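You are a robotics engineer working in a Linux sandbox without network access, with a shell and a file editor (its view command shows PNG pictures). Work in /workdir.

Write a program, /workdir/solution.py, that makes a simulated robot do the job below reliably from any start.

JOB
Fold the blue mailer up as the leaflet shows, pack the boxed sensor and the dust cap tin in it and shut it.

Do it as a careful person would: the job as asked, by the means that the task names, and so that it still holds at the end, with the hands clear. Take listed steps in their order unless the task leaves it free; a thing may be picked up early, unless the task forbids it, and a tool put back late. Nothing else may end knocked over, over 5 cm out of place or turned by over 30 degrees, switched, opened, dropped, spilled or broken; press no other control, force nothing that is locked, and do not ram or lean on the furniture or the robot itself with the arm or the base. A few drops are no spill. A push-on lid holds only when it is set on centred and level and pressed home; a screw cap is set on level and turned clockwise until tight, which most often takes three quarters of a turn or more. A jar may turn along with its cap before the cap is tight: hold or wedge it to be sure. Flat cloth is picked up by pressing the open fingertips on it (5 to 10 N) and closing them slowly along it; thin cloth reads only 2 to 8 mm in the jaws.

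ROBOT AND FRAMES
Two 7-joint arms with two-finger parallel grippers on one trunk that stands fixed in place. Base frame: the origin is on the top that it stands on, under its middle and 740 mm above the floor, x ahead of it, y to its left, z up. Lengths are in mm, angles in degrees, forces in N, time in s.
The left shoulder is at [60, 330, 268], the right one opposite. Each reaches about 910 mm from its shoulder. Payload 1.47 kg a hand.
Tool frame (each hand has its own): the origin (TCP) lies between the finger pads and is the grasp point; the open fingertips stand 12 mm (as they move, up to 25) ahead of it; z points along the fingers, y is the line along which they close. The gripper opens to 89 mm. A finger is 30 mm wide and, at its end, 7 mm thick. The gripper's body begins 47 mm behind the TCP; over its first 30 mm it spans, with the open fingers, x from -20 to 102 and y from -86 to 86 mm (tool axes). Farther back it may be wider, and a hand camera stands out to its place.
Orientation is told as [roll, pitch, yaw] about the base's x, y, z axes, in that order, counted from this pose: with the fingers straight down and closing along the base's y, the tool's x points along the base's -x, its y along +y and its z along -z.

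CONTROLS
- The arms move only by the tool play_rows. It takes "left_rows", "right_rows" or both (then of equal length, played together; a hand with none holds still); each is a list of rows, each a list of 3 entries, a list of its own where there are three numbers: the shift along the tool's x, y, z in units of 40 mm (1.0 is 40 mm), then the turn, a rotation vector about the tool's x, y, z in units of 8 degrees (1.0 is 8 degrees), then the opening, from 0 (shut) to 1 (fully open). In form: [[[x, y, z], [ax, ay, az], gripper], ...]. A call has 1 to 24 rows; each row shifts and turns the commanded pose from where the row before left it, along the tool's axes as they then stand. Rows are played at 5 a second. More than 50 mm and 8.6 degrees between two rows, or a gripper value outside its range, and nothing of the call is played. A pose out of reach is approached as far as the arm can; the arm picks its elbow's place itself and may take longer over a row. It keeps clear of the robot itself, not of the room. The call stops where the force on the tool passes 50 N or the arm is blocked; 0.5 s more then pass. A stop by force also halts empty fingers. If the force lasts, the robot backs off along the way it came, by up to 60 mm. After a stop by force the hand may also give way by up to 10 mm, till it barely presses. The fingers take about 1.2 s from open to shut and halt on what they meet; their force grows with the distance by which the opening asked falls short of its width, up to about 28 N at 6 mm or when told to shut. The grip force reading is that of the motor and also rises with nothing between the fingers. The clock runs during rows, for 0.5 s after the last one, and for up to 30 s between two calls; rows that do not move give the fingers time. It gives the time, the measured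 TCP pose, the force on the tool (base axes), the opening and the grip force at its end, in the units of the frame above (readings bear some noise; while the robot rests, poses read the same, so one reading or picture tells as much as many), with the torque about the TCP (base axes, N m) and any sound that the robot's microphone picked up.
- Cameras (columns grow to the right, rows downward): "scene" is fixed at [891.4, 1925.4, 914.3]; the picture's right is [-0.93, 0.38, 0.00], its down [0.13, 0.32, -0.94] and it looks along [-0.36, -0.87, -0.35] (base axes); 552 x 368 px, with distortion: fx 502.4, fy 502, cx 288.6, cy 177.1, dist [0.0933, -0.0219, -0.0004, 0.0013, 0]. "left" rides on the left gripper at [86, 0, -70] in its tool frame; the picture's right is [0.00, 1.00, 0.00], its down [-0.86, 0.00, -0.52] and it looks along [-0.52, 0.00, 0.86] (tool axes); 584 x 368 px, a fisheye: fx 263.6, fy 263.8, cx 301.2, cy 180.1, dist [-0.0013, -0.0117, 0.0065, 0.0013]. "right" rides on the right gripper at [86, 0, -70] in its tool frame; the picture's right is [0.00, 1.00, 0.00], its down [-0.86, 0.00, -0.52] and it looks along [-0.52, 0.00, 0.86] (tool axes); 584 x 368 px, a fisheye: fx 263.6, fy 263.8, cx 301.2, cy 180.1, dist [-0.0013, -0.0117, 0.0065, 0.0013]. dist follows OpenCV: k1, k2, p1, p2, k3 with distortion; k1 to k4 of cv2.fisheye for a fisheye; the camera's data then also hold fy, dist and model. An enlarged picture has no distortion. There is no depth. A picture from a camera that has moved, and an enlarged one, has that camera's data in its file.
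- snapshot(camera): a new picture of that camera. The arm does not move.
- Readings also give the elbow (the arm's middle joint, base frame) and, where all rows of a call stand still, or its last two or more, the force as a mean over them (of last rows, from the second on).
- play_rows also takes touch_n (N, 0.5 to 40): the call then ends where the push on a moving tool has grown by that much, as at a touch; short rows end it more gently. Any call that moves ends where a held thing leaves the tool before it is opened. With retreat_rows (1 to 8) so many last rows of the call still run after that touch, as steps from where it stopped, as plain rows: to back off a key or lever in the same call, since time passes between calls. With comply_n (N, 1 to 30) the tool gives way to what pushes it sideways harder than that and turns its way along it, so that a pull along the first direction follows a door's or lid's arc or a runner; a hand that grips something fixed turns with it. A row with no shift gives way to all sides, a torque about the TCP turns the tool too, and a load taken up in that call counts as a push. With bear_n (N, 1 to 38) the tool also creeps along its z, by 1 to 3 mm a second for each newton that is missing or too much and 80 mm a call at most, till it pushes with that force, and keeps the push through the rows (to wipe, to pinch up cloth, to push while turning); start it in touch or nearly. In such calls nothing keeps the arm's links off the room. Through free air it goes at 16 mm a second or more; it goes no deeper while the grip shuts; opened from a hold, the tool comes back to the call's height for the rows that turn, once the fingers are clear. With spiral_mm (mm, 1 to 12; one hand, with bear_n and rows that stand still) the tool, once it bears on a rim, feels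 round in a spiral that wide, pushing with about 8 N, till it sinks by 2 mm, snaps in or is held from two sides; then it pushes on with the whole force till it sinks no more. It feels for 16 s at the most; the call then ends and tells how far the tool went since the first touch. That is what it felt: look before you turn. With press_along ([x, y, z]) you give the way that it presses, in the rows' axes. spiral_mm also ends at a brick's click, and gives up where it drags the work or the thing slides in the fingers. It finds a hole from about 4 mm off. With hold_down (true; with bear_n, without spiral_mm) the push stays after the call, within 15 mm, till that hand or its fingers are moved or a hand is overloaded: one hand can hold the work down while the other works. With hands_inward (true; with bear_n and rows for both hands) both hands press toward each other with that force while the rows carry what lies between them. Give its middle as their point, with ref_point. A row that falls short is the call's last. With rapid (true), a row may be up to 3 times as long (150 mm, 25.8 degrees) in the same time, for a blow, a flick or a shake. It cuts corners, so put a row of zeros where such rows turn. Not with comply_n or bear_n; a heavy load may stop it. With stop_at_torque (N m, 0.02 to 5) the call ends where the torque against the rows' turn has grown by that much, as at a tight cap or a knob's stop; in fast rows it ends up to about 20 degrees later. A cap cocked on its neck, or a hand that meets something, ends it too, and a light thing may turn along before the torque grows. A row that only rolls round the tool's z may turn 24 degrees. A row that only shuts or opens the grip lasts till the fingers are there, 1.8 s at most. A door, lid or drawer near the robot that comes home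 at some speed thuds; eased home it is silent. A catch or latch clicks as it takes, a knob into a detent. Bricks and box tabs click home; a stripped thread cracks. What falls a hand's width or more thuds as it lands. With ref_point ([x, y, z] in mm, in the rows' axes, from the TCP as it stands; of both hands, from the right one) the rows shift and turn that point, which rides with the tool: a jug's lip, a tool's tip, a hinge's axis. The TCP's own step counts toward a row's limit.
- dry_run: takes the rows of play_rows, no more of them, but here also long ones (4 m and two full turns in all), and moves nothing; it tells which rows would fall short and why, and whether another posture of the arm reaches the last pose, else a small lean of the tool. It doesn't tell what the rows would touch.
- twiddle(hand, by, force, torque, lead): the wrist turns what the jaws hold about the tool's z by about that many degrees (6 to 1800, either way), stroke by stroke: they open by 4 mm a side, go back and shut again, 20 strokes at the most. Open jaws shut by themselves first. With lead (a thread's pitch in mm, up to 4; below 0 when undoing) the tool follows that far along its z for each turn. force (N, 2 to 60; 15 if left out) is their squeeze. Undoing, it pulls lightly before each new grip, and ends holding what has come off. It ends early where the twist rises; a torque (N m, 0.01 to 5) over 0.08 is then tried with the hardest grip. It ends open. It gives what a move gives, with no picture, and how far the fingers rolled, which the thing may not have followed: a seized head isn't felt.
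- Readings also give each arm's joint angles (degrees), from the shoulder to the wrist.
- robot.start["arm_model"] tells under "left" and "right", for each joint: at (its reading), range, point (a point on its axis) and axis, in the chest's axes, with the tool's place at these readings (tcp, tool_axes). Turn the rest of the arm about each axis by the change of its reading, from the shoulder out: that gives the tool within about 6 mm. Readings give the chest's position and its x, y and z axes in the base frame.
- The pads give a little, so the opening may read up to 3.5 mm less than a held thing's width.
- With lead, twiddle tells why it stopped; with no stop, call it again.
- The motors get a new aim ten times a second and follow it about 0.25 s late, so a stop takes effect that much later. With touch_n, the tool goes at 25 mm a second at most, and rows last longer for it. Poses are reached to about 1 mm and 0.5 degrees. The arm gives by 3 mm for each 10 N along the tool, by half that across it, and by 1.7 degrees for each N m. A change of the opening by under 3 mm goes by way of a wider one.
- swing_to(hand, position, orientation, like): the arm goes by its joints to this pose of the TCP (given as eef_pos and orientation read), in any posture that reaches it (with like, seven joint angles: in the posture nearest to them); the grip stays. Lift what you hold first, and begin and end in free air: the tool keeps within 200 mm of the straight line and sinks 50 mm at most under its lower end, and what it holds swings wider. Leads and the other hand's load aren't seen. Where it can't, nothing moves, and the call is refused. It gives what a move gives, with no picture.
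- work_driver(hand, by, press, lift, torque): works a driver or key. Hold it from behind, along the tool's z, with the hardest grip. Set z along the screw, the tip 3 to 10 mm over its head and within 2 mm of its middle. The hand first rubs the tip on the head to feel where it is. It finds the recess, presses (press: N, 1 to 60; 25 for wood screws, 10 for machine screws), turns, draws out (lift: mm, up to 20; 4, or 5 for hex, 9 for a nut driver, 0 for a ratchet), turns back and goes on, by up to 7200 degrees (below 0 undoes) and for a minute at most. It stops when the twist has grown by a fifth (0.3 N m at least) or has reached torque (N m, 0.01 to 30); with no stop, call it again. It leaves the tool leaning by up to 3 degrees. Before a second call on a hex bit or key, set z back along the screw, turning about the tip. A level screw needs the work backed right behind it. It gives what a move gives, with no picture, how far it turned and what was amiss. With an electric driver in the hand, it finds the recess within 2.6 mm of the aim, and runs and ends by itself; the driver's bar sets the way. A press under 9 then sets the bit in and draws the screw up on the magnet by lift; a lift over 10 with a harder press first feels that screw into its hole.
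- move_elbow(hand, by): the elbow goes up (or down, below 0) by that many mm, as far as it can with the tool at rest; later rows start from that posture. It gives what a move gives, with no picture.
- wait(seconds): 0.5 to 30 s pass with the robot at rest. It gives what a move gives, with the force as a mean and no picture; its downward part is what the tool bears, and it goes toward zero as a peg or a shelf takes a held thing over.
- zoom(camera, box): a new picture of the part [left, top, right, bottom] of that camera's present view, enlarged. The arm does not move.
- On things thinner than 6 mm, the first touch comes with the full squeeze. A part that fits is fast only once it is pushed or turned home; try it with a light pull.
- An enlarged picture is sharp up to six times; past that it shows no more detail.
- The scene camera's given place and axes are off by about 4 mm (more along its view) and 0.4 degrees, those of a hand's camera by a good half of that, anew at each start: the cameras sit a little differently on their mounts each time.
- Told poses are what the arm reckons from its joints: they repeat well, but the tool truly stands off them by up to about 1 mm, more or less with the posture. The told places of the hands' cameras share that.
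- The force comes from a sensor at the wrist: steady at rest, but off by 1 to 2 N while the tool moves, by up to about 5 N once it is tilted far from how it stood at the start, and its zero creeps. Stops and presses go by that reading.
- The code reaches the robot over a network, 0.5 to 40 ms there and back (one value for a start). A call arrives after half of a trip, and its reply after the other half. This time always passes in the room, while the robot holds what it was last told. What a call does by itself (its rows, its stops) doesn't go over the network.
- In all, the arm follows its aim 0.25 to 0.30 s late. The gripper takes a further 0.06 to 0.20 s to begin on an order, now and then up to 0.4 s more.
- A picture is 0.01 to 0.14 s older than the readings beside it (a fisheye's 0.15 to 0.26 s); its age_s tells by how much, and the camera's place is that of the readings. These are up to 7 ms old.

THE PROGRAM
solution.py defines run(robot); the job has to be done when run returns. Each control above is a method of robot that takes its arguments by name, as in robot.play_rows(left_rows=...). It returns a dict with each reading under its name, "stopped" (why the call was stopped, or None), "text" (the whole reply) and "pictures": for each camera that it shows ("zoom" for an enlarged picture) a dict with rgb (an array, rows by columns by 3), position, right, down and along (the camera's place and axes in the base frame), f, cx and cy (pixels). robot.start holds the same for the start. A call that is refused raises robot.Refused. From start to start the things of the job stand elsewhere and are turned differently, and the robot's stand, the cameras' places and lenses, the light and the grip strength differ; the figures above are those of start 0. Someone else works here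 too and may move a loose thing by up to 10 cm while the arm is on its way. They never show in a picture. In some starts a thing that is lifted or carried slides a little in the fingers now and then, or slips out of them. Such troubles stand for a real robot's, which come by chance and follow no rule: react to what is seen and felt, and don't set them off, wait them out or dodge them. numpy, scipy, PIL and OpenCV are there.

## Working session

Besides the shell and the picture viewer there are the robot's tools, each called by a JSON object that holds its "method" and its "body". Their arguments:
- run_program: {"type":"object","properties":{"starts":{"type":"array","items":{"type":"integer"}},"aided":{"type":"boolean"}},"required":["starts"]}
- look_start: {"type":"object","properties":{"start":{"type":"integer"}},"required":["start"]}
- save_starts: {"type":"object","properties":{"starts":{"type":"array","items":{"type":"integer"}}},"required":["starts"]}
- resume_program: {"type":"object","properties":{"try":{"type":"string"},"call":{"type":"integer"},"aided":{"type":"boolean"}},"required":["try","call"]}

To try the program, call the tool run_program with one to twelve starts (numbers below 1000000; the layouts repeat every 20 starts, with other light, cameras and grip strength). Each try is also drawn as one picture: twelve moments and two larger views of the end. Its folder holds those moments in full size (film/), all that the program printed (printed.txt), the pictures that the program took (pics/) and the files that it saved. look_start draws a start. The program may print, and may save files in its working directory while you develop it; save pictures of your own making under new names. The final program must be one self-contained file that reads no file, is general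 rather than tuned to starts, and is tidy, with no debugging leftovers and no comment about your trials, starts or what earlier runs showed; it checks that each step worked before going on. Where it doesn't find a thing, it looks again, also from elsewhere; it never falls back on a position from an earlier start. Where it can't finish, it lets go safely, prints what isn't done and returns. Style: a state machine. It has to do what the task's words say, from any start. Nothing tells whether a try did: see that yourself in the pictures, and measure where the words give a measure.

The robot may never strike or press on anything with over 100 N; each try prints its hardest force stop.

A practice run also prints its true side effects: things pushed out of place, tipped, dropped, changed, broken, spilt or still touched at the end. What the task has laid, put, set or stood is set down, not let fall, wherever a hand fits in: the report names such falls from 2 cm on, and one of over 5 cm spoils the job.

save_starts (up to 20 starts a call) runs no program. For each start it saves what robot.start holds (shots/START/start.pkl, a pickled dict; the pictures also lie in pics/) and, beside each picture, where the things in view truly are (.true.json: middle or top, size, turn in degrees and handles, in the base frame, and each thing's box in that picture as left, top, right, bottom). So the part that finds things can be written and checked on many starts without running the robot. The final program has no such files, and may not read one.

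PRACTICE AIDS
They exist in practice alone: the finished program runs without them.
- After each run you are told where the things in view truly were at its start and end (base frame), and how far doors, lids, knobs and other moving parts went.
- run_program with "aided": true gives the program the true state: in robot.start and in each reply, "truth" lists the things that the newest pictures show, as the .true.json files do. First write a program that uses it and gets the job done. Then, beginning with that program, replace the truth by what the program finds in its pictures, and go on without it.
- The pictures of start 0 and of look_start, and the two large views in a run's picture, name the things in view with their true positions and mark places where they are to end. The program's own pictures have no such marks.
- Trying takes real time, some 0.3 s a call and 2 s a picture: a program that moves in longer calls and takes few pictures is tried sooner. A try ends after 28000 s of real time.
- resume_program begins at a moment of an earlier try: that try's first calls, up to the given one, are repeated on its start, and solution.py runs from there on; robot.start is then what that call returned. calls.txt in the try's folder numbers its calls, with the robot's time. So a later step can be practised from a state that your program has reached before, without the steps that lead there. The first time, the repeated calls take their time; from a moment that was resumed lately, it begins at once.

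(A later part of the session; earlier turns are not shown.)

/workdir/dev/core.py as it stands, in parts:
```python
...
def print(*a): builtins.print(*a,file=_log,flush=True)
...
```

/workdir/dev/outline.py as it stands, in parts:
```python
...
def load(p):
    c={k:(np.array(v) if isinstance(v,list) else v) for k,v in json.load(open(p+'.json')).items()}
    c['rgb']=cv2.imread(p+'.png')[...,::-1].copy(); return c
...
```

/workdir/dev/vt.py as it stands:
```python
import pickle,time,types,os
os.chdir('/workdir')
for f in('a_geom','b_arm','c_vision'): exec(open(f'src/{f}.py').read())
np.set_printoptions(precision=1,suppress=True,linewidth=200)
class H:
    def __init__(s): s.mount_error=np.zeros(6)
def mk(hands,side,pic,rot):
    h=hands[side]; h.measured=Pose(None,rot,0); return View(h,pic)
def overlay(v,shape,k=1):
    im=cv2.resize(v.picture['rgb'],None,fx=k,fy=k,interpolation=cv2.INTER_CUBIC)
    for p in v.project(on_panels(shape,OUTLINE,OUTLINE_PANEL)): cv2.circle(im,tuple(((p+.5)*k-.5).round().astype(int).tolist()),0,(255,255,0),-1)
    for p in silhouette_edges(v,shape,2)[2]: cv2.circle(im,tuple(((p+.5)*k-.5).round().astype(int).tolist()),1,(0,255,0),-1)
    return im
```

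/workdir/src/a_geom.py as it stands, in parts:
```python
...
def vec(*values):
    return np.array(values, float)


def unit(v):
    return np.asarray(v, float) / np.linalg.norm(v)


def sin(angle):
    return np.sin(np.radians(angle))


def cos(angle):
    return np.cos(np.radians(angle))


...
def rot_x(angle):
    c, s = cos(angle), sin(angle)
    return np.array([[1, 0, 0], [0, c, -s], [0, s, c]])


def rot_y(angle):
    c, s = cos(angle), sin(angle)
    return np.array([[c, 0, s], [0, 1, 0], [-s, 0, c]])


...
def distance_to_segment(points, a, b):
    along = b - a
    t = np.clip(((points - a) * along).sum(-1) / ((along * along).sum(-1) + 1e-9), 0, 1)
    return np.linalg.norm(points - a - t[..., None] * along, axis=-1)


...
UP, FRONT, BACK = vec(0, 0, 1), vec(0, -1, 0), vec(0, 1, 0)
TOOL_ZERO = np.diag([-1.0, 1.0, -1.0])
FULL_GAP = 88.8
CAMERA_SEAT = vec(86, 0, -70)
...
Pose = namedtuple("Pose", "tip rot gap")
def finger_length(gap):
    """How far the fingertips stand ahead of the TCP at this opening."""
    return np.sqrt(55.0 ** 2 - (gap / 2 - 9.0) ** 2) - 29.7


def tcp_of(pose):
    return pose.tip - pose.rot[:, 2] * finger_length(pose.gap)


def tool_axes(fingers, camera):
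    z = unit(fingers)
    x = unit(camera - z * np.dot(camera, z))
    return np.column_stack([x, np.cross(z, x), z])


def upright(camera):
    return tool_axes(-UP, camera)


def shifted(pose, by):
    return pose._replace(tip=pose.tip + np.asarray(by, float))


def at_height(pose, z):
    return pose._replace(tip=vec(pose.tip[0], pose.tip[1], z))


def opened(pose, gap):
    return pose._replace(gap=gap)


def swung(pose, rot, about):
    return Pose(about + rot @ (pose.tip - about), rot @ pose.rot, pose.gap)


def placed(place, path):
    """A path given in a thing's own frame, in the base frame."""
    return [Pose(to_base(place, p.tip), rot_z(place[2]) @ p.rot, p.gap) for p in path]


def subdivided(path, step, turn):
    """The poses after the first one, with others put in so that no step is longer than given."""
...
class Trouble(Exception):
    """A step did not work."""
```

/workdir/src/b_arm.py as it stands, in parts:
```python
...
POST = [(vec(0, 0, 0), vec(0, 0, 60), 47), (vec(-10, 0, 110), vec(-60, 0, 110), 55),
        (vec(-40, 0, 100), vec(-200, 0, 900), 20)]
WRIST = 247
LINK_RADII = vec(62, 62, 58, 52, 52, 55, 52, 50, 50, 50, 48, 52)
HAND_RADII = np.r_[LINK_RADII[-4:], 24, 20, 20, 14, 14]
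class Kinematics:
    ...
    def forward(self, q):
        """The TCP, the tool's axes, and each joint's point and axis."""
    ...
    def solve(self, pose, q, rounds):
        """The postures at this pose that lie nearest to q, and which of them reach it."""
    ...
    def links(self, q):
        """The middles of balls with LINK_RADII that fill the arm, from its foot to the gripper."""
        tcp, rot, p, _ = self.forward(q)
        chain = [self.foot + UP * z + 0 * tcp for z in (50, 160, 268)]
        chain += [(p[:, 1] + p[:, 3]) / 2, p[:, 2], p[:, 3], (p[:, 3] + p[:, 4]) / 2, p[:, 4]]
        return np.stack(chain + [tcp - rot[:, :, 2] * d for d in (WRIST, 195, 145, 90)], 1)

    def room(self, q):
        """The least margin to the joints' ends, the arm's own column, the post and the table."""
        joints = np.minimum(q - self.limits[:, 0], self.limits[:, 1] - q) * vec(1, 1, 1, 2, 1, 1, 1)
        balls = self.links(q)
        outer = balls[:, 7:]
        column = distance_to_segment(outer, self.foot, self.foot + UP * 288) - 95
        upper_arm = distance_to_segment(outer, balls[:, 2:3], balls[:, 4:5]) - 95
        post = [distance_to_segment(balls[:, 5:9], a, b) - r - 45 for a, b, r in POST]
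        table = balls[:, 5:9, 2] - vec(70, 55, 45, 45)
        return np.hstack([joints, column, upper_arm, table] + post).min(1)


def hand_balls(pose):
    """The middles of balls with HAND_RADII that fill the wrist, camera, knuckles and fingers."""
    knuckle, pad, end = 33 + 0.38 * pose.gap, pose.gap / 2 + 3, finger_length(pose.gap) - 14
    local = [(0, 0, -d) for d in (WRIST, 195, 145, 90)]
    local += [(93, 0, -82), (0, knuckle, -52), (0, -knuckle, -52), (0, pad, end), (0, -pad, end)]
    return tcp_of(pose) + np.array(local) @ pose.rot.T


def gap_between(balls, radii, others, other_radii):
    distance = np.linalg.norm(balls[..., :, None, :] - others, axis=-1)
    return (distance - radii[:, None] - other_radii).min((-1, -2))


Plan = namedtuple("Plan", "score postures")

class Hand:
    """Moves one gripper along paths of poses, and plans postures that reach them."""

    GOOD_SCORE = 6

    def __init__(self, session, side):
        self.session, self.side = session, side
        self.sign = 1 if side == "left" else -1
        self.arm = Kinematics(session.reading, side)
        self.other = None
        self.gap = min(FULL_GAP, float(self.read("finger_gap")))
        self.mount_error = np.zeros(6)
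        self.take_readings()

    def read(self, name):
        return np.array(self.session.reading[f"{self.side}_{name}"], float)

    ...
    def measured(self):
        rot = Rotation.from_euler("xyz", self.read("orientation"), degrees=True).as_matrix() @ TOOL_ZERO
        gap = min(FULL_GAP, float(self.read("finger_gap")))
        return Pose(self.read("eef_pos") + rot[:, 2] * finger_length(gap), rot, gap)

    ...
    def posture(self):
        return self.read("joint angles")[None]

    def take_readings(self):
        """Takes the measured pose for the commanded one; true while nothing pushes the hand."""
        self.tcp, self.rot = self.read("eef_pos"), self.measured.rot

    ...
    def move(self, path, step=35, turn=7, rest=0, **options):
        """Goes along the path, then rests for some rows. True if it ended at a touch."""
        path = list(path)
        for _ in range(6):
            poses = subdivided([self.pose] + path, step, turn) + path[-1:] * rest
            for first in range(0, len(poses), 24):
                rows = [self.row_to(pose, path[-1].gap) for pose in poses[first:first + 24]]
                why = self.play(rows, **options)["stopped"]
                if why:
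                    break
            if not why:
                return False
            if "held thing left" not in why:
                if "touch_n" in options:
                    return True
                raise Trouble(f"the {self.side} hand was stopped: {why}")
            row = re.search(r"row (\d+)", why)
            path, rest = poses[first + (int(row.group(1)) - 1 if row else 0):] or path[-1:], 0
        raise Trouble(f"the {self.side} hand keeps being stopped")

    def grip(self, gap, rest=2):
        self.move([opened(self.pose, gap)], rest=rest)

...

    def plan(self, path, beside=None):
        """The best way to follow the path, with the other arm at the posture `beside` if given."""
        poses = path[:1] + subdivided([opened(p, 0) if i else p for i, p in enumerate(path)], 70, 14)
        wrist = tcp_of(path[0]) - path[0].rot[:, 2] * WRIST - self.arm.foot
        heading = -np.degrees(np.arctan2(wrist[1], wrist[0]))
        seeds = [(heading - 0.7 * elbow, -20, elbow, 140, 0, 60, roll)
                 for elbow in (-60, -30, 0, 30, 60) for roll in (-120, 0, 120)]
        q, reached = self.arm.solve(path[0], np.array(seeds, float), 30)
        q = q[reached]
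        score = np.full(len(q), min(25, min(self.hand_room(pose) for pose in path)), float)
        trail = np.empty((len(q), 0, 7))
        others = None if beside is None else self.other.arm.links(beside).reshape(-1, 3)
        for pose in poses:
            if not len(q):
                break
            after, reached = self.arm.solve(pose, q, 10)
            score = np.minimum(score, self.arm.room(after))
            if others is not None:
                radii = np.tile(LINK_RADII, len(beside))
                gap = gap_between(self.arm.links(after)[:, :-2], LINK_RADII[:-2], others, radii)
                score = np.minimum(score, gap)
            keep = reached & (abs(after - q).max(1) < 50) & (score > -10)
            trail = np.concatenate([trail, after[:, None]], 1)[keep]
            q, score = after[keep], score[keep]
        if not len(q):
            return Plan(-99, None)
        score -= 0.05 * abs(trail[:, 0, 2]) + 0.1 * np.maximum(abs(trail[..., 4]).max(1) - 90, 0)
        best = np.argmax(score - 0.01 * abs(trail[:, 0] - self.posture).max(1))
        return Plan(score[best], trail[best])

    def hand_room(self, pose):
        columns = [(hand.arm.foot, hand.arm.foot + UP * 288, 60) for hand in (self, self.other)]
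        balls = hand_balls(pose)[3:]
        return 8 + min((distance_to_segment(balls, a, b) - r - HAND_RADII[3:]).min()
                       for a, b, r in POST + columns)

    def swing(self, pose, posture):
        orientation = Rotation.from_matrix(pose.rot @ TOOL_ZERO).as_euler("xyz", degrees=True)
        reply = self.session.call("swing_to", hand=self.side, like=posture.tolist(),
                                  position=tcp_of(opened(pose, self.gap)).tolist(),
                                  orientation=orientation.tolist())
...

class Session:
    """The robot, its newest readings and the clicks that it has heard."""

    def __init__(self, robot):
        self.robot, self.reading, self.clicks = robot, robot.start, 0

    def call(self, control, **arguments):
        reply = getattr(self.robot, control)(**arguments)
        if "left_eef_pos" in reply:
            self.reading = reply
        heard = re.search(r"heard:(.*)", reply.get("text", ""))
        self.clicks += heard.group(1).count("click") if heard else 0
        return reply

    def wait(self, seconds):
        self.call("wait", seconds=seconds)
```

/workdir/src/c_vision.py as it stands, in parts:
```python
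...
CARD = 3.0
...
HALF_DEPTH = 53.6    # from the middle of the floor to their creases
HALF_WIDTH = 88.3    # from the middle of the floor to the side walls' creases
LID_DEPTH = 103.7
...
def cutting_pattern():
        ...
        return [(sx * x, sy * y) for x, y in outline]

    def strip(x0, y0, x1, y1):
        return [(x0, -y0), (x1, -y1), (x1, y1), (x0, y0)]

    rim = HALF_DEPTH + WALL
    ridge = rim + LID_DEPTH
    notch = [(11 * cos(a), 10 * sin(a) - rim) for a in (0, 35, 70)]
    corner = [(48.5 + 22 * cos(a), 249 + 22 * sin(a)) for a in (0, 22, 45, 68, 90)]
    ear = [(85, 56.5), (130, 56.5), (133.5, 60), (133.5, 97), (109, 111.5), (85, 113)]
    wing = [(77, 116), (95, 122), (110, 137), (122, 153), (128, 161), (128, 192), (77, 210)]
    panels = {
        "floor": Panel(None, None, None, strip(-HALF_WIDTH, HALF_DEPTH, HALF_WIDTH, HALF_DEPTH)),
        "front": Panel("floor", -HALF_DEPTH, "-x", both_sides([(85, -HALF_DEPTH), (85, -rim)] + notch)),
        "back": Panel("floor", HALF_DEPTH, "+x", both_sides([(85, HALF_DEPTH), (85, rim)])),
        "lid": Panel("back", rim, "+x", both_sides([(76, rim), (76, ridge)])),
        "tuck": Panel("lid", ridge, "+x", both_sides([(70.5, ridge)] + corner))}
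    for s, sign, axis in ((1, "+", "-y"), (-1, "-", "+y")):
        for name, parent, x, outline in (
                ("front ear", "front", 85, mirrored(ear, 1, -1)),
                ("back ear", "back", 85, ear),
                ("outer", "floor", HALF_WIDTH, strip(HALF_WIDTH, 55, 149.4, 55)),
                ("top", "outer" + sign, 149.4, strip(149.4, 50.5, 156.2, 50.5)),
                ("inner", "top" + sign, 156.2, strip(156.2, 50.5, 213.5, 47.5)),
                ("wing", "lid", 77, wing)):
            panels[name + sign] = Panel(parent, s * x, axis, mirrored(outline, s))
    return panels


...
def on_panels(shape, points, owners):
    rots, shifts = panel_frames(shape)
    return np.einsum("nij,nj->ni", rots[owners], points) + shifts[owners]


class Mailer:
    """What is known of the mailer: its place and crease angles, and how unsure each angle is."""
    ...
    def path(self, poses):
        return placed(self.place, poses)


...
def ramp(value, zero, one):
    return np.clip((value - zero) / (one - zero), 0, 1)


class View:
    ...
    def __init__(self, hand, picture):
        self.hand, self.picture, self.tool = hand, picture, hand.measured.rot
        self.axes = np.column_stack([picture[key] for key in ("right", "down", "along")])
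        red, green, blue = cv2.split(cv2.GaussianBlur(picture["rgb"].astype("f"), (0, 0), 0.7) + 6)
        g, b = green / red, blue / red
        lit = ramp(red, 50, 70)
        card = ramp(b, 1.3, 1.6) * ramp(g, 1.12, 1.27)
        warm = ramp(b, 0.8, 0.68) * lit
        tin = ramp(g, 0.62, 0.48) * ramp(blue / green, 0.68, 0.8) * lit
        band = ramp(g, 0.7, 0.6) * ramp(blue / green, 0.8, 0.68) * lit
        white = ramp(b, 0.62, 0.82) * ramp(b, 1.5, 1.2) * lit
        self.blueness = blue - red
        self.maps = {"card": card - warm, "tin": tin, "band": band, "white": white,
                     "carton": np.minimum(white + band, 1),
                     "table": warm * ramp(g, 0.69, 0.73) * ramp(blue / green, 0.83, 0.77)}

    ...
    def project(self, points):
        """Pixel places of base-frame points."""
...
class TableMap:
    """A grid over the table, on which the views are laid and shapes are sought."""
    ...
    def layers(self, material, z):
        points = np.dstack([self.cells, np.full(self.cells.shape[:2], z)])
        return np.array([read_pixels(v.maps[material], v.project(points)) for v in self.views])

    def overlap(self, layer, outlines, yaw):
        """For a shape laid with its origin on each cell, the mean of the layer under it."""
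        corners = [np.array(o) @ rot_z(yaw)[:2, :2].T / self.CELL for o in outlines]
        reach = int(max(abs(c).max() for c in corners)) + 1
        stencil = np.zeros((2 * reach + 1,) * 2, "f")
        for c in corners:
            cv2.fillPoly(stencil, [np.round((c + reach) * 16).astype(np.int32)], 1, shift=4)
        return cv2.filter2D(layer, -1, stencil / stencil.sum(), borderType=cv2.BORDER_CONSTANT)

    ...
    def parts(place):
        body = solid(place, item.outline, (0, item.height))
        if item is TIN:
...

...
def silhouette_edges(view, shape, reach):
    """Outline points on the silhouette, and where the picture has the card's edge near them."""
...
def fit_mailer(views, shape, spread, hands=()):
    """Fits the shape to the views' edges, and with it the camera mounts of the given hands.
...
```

View /workdir/pics/a.png

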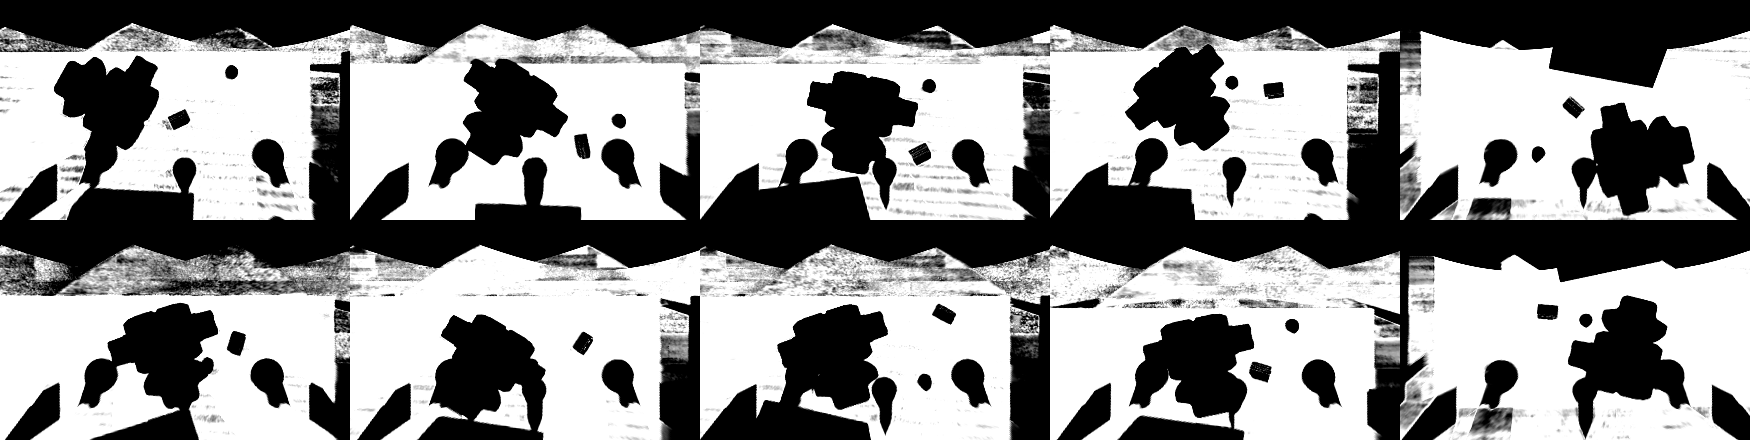

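```bash
cd /workdir && cat > /tmp/a.py <<'E'
exec(open('/workdir/dev/vt.py').read()); ims=[]; tins=[]; res={}
for n in (1,4,5,7,10,13,14,15,17,19):
    out,T=pickle.load(open(f'runs/032_start{n}/views.pkl','rb')); hs={'left':H(),'right':H()}
    pl=lambda k:vec(*T[k]['centre'][:2],T[k]['yaw'])
    V=[mk(hs,o[1],o[2],o[3]) for o in out]; tm=TableMap(V[:2]); m=Mailer(pl('blue mailer')); f=fit_mailer(V,m.shape,np.r_[10,10,5,m.slack],list(hs.values()))
    for v in V:
        loc,own,e,nr,_=silhouette_edges(v,f.shape,3); p=v.project(on_panels(f.shape,loc,own))
        for l,o,ee,nn,pp in zip(loc,own,e,nr,p):
            i=np.argmin(np.linalg.norm(OUTLINE[:,:2]-l[:2],axis=1)+99*(OUTLINE_PANEL!=o)); out_=np.cross(OUTLINE_WAY[i],UP)
            k=(v.project(on_panels(f.shape,(l+out_)[None],o[None]))[0]-pp)@nn
            if k>0.5: res.setdefault((list(PANELS)[o],tuple(out_[:2].round(1).tolist())),[]).append((ee-pp)@nn/k)
    L=[]
    for v in V[:2]:
        r,g,b=cv2.split(cv2.GaussianBlur(v.picture['rgb'].astype('f'),(0,0),1.5)); h=(g-b)/np.maximum(r-b,1); warm=v.maps['card']<-0.5
        v.maps['h']=h*warm; x=TableMap([v]).layers('h',0)[0]; ref=x[90:240,75:120]; ref=np.median(ref[ref>0.2]); L.append(np.where(x>0.05,(x-ref)*600+170,0))
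    ims.append(np.vstack([np.clip(l,0,255).astype('u1')[::-1,::-1].T for l in L]))
    for v in V[:2]:
        u=v.project(vec(*pl('dust cap tin')[:2],10)); c=lambda a:cv2.resize(cv2.getRectSubPix(a,(44,44),tuple(u.tolist())),(87,87))
        tins.append(np.vstack([c(v.picture['rgb']),c(cv2.cvtColor((v.maps['tin']*255).astype('u1'),cv2.COLOR_GRAY2RGB))]))
top=cv2.cvtColor(np.vstack([np.hstack(ims[:5]),np.hstack(ims[5:])]),cv2.COLOR_GRAY2RGB); t=np.hstack(tins); t=np.pad(t,((0,0),(0,top.shape[1]-t.shape[1]),(0,0)))
cv2.imwrite('pics/a.png',np.vstack([top,t])[...,::-1])
print('; '.join(f'{k[0]}{k[1]} {np.median(r):.1f}' for k,r in sorted(res.items()) if len(r)>25))
E
python3 /tmp/a.py
```

```text
back ear+(0.1, 1.0) -1.3; back ear+(0.5, 0.9) -1.1; back ear+(1.0, 0.0) -0.0; back ear-(-1.0, 0.0) 0.1; back ear-(-0.5, 0.9) -0.9; back ear-(-0.1, 1.0) -1.2; front(0.0, -1.0) -0.1; front(0.6, -0.8) -0.6; front ear+(0.1, -1.0) -0.6; front ear+(0.5, -0.9) -0.4; front ear+(1.0, 0.0) 0.1; front ear-(-1.0, 0.0) 0.2; front ear-(-0.5, -0.9) -0.4; front ear-(-0.1, -1.0) -0.6; inner+(0.1, -1.0) 0.1; inner+(0.1, 1.0) -0.2; inner+(1.0, 0.0) 1.3; inner-(-1.0, 0.0) 1.3; inner-(-0.1, -1.0) 0.1; inner-(-0.1, 1.0) -0.2; outer+(0.0, -1.0) -0.1; outer+(0.0, 1.0) -0.4; outer-(0.0, -1.0) -0.2; outer-(0.0, 1.0) -0.4; tuck(-1.0, 0.0) 1.2; tuck(0.0, 1.0) 0.3; tuck(1.0, 0.0) 1.3; tuck(1.0, 0.2) 1.2; wing+(0.3, 0.9) 0.2; wing+(0.7, -0.7) 0.5; wing+(0.8, -0.6) 1.0; wing+(1.0, 0.0) 0.1; wing-(-1.0, 0.0) 0.1; wing-(-0.8, -0.6) 1.0; wing-(-0.7, -0.7) 0.7; wing-(-0.3, 0.9) 0.3
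```

View /workdir/pics/a.png

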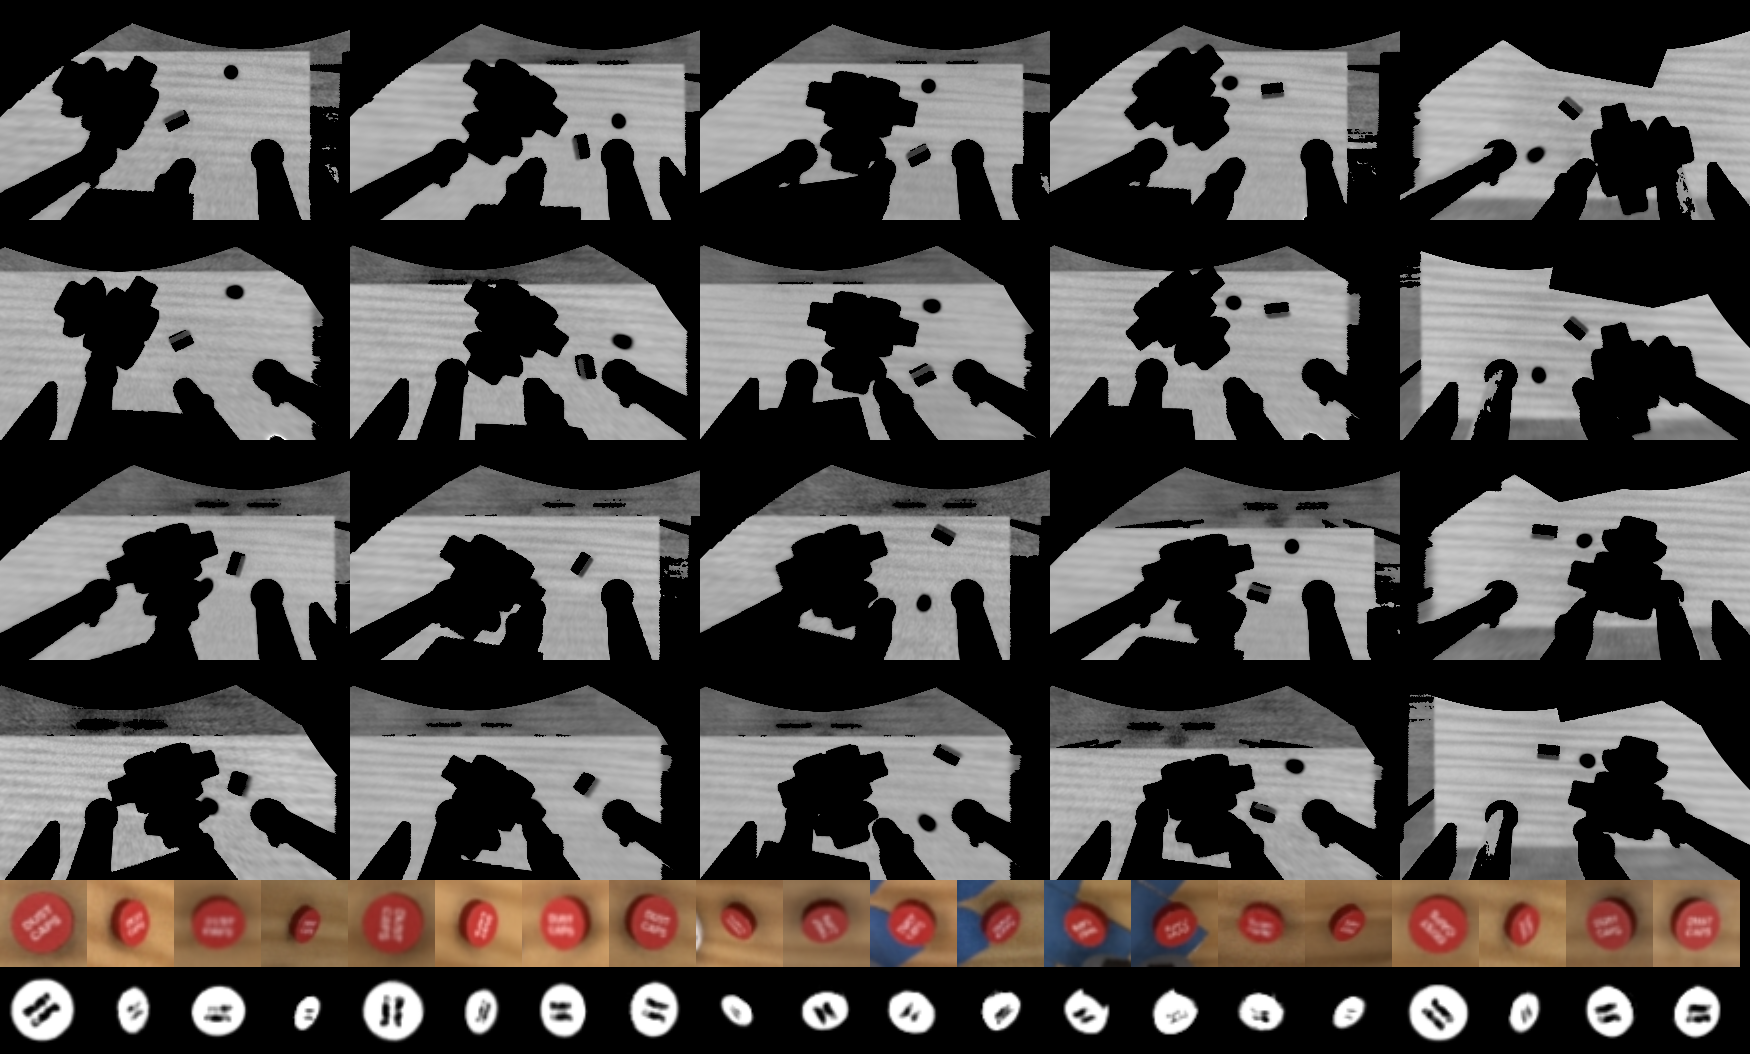

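```bash
cd /workdir/src && python3 - <<'E'
import re
s=open('c_vision.py').read()
s=s.replace("corner = [(48.5 + 22 * cos(a), 249 + 22 * sin(a))","corner = [(49.7 + 22 * cos(a), 249.2 + 22 * sin(a))").replace("[(70.5, ridge)]","[(71.7, ridge)]")
s=s.replace("(133.5, 60), (133.5, 97), (109, 111.5), (85, 113)]","(133.6, 60), (133.6, 96.2), (109, 110.6), (85, 112)]")
s=s.replace("(95, 122), (110, 137), (122, 153), (128, 161), (128, 192), (77, 210)","(95, 121.5), (110.6, 136.4), (123, 152.6), (128, 160), (128, 192), (77, 210)")
s=s.replace("213.5, 47.5","214.6, 47.5").replace("HALF_WIDTH, 55, 149.4, 55","HALF_WIDTH, 54.8, 149.4, 54.8")
s=s.replace("tin = ramp(g, 0.62, 0.48) * ramp(blue / green, 0.68, 0.8) * lit","tin = ramp(g, 0.64, 0.5) * lit")
s=s.replace('''"carton": np.minimum(white + band, 1),
                     "table": warm * ramp(g, 0.69, 0.73) * ramp(blue / green, 0.83, 0.77)}''','''"carton": np.minimum(white + band, 1),
                     "yellow": (warm > 0.5) * (green - blue) / np.maximum(red - blue, 1)}''')
s=s.replace('''    def overlap(self, layer''','''    def bare(self):
        """The cells where some view shows the table's wood, which is yellower than the floor's."""
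        near = (abs(self.cells - vec(200, 0)) < vec(100, 400)).all(-1)
        bare = np.zeros(near.shape, bool)
        for layer in self.layers("yellow", 0):
            wood = layer[near & (layer > 0.2)]
            if len(wood) > 100:
                bare |= cv2.medianBlur(layer, 5) > np.median(wood) - 0.08
        return bare

    def overlap(self, layer''')
open('c_vision.py','w').write(s)

s=open('b_arm.py').read()
a=s.index('    def plan(self, path, beside=None)'); b=s.index('class Session')
s=s[:a]+'''    def plan(self, path, beside=None):
        """The best way to follow the path, with the other arm in the postures `beside` if given."""
        wrist = tcp_of(path[0]) - path[0].rot[:, 2] * WRIST - self.arm.foot
        heading = -np.degrees(np.arctan2(wrist[1], wrist[0]))
        seeds = [(heading - 0.7 * elbow, -20, elbow, 140, 0, 60, roll)
                 for elbow in (-60, -30, 0, 30, 60) for roll in (-120, 0, 120)]
        q, reached = self.arm.solve(path[0], np.array(seeds, float), 30)
        return self.follow(path, q[reached], beside)

    def follow(self, path, q, beside):
        """Follows the path from each of the postures q, and gives the one with the most room."""
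        score = np.full(len(q), min(25, *map(self.hand_room, path)), float)
        trail = np.empty((len(q), 0, 7))
        others = None if beside is None else self.other.arm.links(beside).reshape(-1, 3)
        for pose in path[:1] + subdivided([opened(pose, 40) for pose in path], 70, 14):
            if not len(q):
                break
            after, reached = self.arm.solve(pose, q, 10)
            score = np.minimum(score, self.arm.room(after))
            if others is not None:
                score = np.minimum(score, gap_between(self.arm.links(after)[:, :-2], LINK_RADII[:-2],
                                                      others, np.tile(LINK_RADII, len(beside))))
            keep = reached & (abs(after - q).max(1) < 50) & (score > -10)
            trail = np.concatenate([trail, after[:, None]], 1)[keep]
            q, score = after[keep], score[keep]
        if not len(q):
            return Plan(-99, None)
        score -= 0.05 * abs(trail[:, 0, 2]) + 0.1 * np.maximum(abs(trail[..., 4]).max(1) - 90, 0)
        best = np.argmax(score - 0.01 * abs(trail[:, 0] - self.posture).max(1))
        return Plan(score[best], trail[best])

    def hand_room(self, pose):
        columns = [(hand.arm.foot, hand.arm.foot + UP * 288, 60) for hand in (self, self.other)]
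        balls = hand_balls(pose)[3:]
        return 8 + min((distance_to_segment(balls, a, b) - r - HAND_RADII[3:]).min()
                       for a, b, r in POST + columns)

    def swing(self, pose, posture):
        """Goes by the joints. False if the robot finds no way."""
        orientation = Rotation.from_matrix(pose.rot @ TOOL_ZERO).as_euler("xyz", degrees=True)
        try:
            reply = self.session.call("swing_to", hand=self.side, like=posture.tolist(),
                                      position=tcp_of(opened(pose, self.gap)).tolist(),
                                      orientation=orientation.tolist())
        except self.session.robot.Refused:
            return False
        self.take_readings()
        if reply["stopped"]:
            raise Trouble(f"the {self.side} hand was stopped: {reply['stopped']}")
        return True

    def travel(self, path, height):
        """Goes over `height` to the start of the path, in a posture that reaches all of it."""
        above = opened(at_height(path[0], max(height, path[0].tip[2])), self.gap)
        work, beside = [above] + list(path), self.other.posture
        plan = self.plan(work, beside)
        if plan.postures is None:
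            raise Trouble(f"the {self.side} hand cannot reach its work")
        self.take_readings()
        if self.pose.tip[2] < height - 5:
            self.move([at_height(self.pose, height)], step=48)
        enough = min(plan.score, 18) - 3
        straight = [self.pose] + subdivided([self.pose, above], 50, 20)
        if (self.follow([self.pose] + work, self.posture, beside).score < enough
                or min(map(self.hand_room, straight)) < 15
                or hands_gap(straight, [self.other.pose]) < 10):
            if not self.swing(above, plan.postures[0]):
                self.move(self.joint_way(above, plan.postures[0]), step=48, turn=8.4)
                if self.follow(work, self.posture, beside).score < enough:
                    self.swing(above, plan.postures[0])
        self.move([above, path[0]], step=48, turn=8.4)
        if np.linalg.norm(self.measured.tip - path[0].tip) > 15:
            raise Trouble(f"the {self.side} hand did not get to its work")

    def joint_way(self, goal, posture):
        """Poses that lead to the goal as the joints would, but without sinking on the way."""
        change = posture - self.posture
        share = np.linspace(0, 1, int(abs(change).max() / 20) + 3)[1:-1]
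        tcps, rots, _, _ = self.arm.forward(self.posture + change * share[:, None])
        tips = tcps + rots[:, :, 2] * finger_length(self.gap)
        tips[:, 2] = np.maximum(tips[:, 2], np.interp(share, [0, 1], [self.pose.tip[2], goal.tip[2]]))
        return [Pose(tip, rot, self.gap) for tip, rot in zip(tips, rots)] + [goal]


'''+s[b:]
s=s.replace('''Plan = namedtuple''','''def hands_gap(poses, other_poses):
    """The least room between a hand in any of the poses and one in any of the others."""
    balls = np.array([hand_balls(pose) for pose in poses])
    return min(gap_between(balls, HAND_RADII, hand_balls(pose), HAND_RADII).min() for pose in other_poses)


Plan = namedtuple''')
s=s.replace('''        table = balls[:, 5:9, 2] - vec(70, 55, 45, 45)
        return np.hstack([joints, column, upper_arm, table] + post).min(1)''','''        table = balls[:, 5:9, 2] - vec(70, 55, 45, 45)
        behind = np.maximum(balls[:, 4:7, 2] - 310, balls[:, 4:7, 0] + 80)
        return np.hstack([joints, column, upper_arm, table, behind] + post).min(1)''')
s=s.replace("the arm's own column, the post and the table.","the robot itself, the table and things behind.")
s=s.replace('''    GOOD_SCORE = 6

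''','')
s=s.replace('''        path = list(path)
        for _ in range(6):''','''        path = list(path)
        while len(path) > 1 and same_pose(path[0], self.pose):
            path.pop(0)
        for _ in range(6):''')
open('b_arm.py','w').write(s)
s=open('a_geom.py').read()
s=s.replace('''def swung(''','''def same_pose(a, b):
    return abs(a.tip - b.tip).max() < 1 and abs(a.rot - b.rot).max() < 0.01 and a.gap == b.gap


def swung(''')
open('a_geom.py','w').write(s)
E
cat > d_paths.py <<'E'
# ---------------------------------------------------------------- paths in the mailer's frame
# `camera` is +1 or -1 and tells on which side of a leaning hand its camera stands.
# `side` is +1 or -1 for the mailer's side at +x or -x.

FRONT_CREASE = vec(0, -HALF_DEPTH, CARD / 2)
LID_CREASE = vec(0, 53.3, 62.2)   # with the back wall upright


def leaning(point, out, lean, camera, gap, offset=0.0):
    """The hand with its wrist leaning toward `out`, and its fingers opening in that plane.

    `point` lies on the line through the fingertips, `offset` from their middle toward `out`.
    """
    out = unit(out)
    rot = tool_axes(-(sin(lean) * out + cos(lean) * UP), camera * np.cross(UP, out))
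    return Pose(vec(*point) - offset * (cos(lean) * out - sin(lean) * UP), rot, gap)


def on_flap(crease, out, angle, radius, inside=False):
    """The place on a raised flap's outer (or inner) face at `radius` from its crease."""
    along, normal = out * cos(angle) + UP * sin(angle), out * sin(angle) - UP * cos(angle)
    return crease + radius * along + normal * (-CARD / 2 if inside else CARD / 2)


def not_below(point, z):
    return vec(point[0], point[1], max(point[2], z))


def backed_off(pose, distance):
    return shifted(pose, -pose.rot[:, 2] * distance)


def pressing(x, y, out, lean, camera):
    """Shut fingers on card that lies on the table."""
    return leaning((x, y, CARD), out, lean, camera, 0, 6)


def viewing(target, azimuth, distance):
    """The hand with its camera looking steeply down at the target."""
    out = vec(cos(azimuth), sin(azimuth), 0)
    rot = tool_axes(-UP * cos(7) + out * sin(7), out)
    eye = target + distance * (out * sin(15) + UP * cos(15))
    return Pose(eye - rot @ CAMERA_SEAT + rot[:, 2] * finger_length(FULL_GAP), rot, FULL_GAP)


def at_front_edge(x, camera, reach, z):
    """The outer pad flat against the front wall's cut edge, `reach` from the crease."""
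    return leaning((x, -HALF_DEPTH - reach, z), FRONT, 5, camera, 44, 22)


def front_scoop(x, camera):
    """The outer finger slips under the raised edge and folds the wall past upright; the way back."""
    def under(angle, radius, lean):
        point = on_flap(FRONT_CREASE + vec(x, 0, 0), FRONT, angle, radius)
        return leaning(not_below(point, 7.5), FRONT, lean, camera, 36, 18)

    fold = [(0, 75, 45), (5, 56, 45), (15, 52, 45), (30, 50, 45), (45, 46, 40), (60, 44, 30),
            (75, 44, 25), (90, 44, 20), (105, 44, 20)]
    back = [(85, 44, 20), (65, 44, 20), (50, 46, 25), (50, 110, 25)]
    return ([shifted(under(0, 80, 45), UP * 20)] + [under(*step) for step in fold],
            [under(*step) for step in back])


# Where along the front wall a hand pinches it.
Grip = namedtuple("Grip", "x camera")


def pinching(grip, wall=90, gap=0):
    """The fingers on both faces of the front wall, which stands at the given angle."""
    pose = leaning((grip.x, -HALF_DEPTH, 35.5), FRONT, 0, grip.camera, gap)
    return swung(pose, rot_x(90 - wall), FRONT_CREASE)


def pinch_path(grip, wall):
    wall = max(50, wall)
    around = pinching(grip, wall, 44)
    return [backed_off(around, 50), around, pinching(grip, wall), pinching(grip)]


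def heeled(grip, wall, roll, pitch, pivot):
    """The pinch that tips the whole mailer about a place on the table and so lifts its far parts."""
    pose, crease = pinching(grip, wall), FRONT_CREASE + vec(grip.x, 0, 0)
    moved = pivot + rot_y(roll) @ rot_x(-pitch) @ (crease - pivot)
    return Pose(moved + rot_y(roll) @ (pose.tip - crease), rot_y(roll) @ pose.rot, 0)


def tilted(roll, pitch, camera):
    return rot_x(-pitch) @ rot_y(roll) @ upright(camera)


def under_lid(angle, x=-50, radius=185):
    """Shut fingers that come from the -x side and bear the lid, which is in line with the back wall."""
    roll, pitch = np.interp(angle, [40, 90, 125], [-50, -35, -10]), np.interp(angle, [40, 90, 140], [0, 15, 20])
    tip = vec(x, HALF_DEPTH + radius * cos(angle), max(8, CARD / 2 + radius * sin(angle)))
    return Pose(tip, tilted(roll, pitch, BACK), 0)


def back_wall_push():
    """Over the top by the lid, down to the wall itself and far past upright; the way back."""
    def on_wall(angle, radius, pitch, roll=-5):
        rot = tilted(roll, pitch, BACK)
        return Pose(on_flap(vec(0, HALF_DEPTH, CARD / 2), BACK, angle, radius) + rot[:, 0] * 16, rot, 0)

    rise = [under_lid(a) for a in range(40, 91, 10)] + [under_lid(100, -40, 175), under_lid(110, -25, 150)]
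    rise += [on_wall(115, 110, 20, -15), on_wall(122, 80, 15, -10), on_wall(130, 52, 10)]
    back = [(130, 52, 10), (110, 54, 20), (90, 56, 25), (70, 60, 35), (70, 140, 35)]
    return rise, [on_wall(140, 50, 5), on_wall(150, 50, 0)], [on_wall(*step) for step in back]


def ear_path(side, end):
    """From outside, shut fingers sweep the front (end -1) or back ear far in; the way back."""
    def at(x, y, z=14.5):
        return leaning((side * x, end * y, z), (side, 0, 0), 50, -side, 0, -6)

    def on_ear(angle, radius, z=14.5):
        x, y = 85 + radius * cos(angle) + 1.5 * sin(angle), 56 - radius * sin(angle) + 1.5 * cos(angle)
        return at(x, y + (16 if angle < 90 else -16), z)

    fold = [(0, 35), (25, 35), (50, 35), (78, 38), (100, 26, 18), (115, 30, 23), (130, 32, 25),
            (145, 34, 25), (160, 34, 25)]
    back = [(145, 34, 20), (130, 34, 16), (110, 30)]
    return ([at(175, 88, 50), at(150, 88), at(120, 88)] + [on_ear(*step) for step in fold],
            [on_ear(*step) for step in back] + [at(100, 12), at(150, 12, 50)])


def side_wall_paths(side):
    """Under the side flap; up with it; over the ears with its inner half; squeezed into the slots."""
    out = vec(side, 0, 0)

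    def under(point, lean, gap=0):
        return leaning(not_below(point, 12), out, lean, -side, gap, -gap / 2 - 6)

    entry = [under(out * 240 + UP * 52, 50), under(out * 240, 50), under(out * 196, 50)]
    rise = [under(on_flap(out * HALF_WIDTH + UP * CARD / 2, out, angle, 107), lean)
            for angle, lean in ((12, 50), (25, 50), (40, 50), (55, 45), (70, 35), (85, 25))]
    roll = [under(on_flap(out * 84 + UP * 62.6, out, angle, 44), lean, gap)
            for angle, lean, gap in ((100, 20, 0), (120, 14, 15), (140, 8, 30), (160, 4, 42), (180, 0, 44))]
    roll += [astride(side, 91.5, z, gap) for z, gap in ((55, 42), (40, 40), (28, 36))]
    return entry, rise, roll, [astride(side, 90, 22, gap) for gap in (20, 15, 11, 7)]


def astride(side, x, z, gap):
    """The upright hand over a side wall, its outer pad at x."""
    return leaning((side * x, 0, z), (side, 0, 0), 0, -side, gap, gap / 2)


def sideways(side, lean):
    return tool_axes(vec(-side * sin(lean), 0, -cos(lean)), UP)


def wing_path(side):
    """A finger sweeps the wing forward and in, and the hand squeezes it to the lid; the way back."""
    def at(x, y, gap=56):
        return Pose(LID_CREASE + vec(side * x, y + gap / 2, 55), sideways(side, 70), gap)

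    fold = [(175, 44), (110, 44), (110, 4), (107, -18), (99, -33), (86, -38), (72, -38, 46),
            (60, -33, 40), (48, -25, 30), (46, -11.5, 13)]
    back = [(46, -40, 48), (60, -54, 62), (90, -54, 62), (160, -54, 62)]
    return [at(*step) for step in fold], [at(*step) for step in back]


def tuck_path(side):
    """From the side, the hand pinches the tuck flap and bends it forward; the way back."""
    def at(x, angle, gap, give):
        tip = LID_CREASE + rot_x(-give) @ (UP * LID_DEPTH + rot_x(angle) @ vec(side * x, 0, 35))
        return Pose(tip, rot_x(angle - give) @ sideways(side, 90), gap)

    fold = [(150, 0, 50, 0), (50, 0, 50, 0)] + [(50, a, 0, min(7, a / 6)) for a in range(0, 111, 22)]
    back = [(50, 85, 0, 5), (50, 60, 0, 0), (50, 60, 36, 0), (140, 60, 36, 0)]
    return [at(*step) for step in fold], [at(*step) for step in back]


def on_lid(angle, from_ridge, lean, gap):
    """The back finger on the outside of the lid, which is `angle` forward of upright."""
    point = on_flap(LID_CREASE, BACK, 90 + angle, LID_DEPTH - from_ridge)
    return leaning(point, BACK, lean, 1, gap, gap / 2)


def shut_paths():
    """The open hand takes lid and tuck flap as a V, swings the flap in, and presses the lid home."""
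    def on_tuck(angle, radius):
        return on_flap(LID_CREASE + UP * LID_DEPTH, BACK, 90 + angle, radius)

    def front_finger(angle, gap):
        return leaning(on_tuck(angle, 35), BACK, 25, 1, gap, -gap / 2)

    def both(angle, from_ridge, radius):
        back, front = on_flap(LID_CREASE, BACK, 90, LID_DEPTH - from_ridge), on_tuck(angle, radius)
        span = front - back
        return leaning((back + front) / 2, BACK, np.degrees(np.arctan2(span[2], -span[1])), 1,
                       np.linalg.norm(span))

    catch = [shifted(front_finger(30, 52), (0, 15, 25)), front_finger(30, 52), front_finger(55, 52),
             front_finger(80, 50), both(100, 22, 35), both(118, 25, 33)]
    swing = [swung(catch[-1], rot_x(angle), LID_CREASE) for angle in (10, 20, 30, 40, 50, 58, 66)]
    home = [(66, 25, -30, 46), (68, 27, -10, 66), (75, 30, 0, 66), (84, 32, 0, 66), (93, 32, 0, 66)]
    return catch, swing, [on_lid(*step) for step in home]


def way_between(start, goal, turn):
    """Places from start to goal; the shift is made early, the turn evenly."""
    share = np.linspace(0, 1, max(int(abs(turn) / 10), 4) + 1)[1:, None]
    return np.hstack([start[:2] + (goal[:2] - start[:2]) * np.minimum(1, 1.5 * share), start[2] + turn * share])


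def carry_path(places, grip):
    return [placed(place, [shifted(pinching(grip), UP)])[0] for place in places]


E
```

```text
(no output)
```

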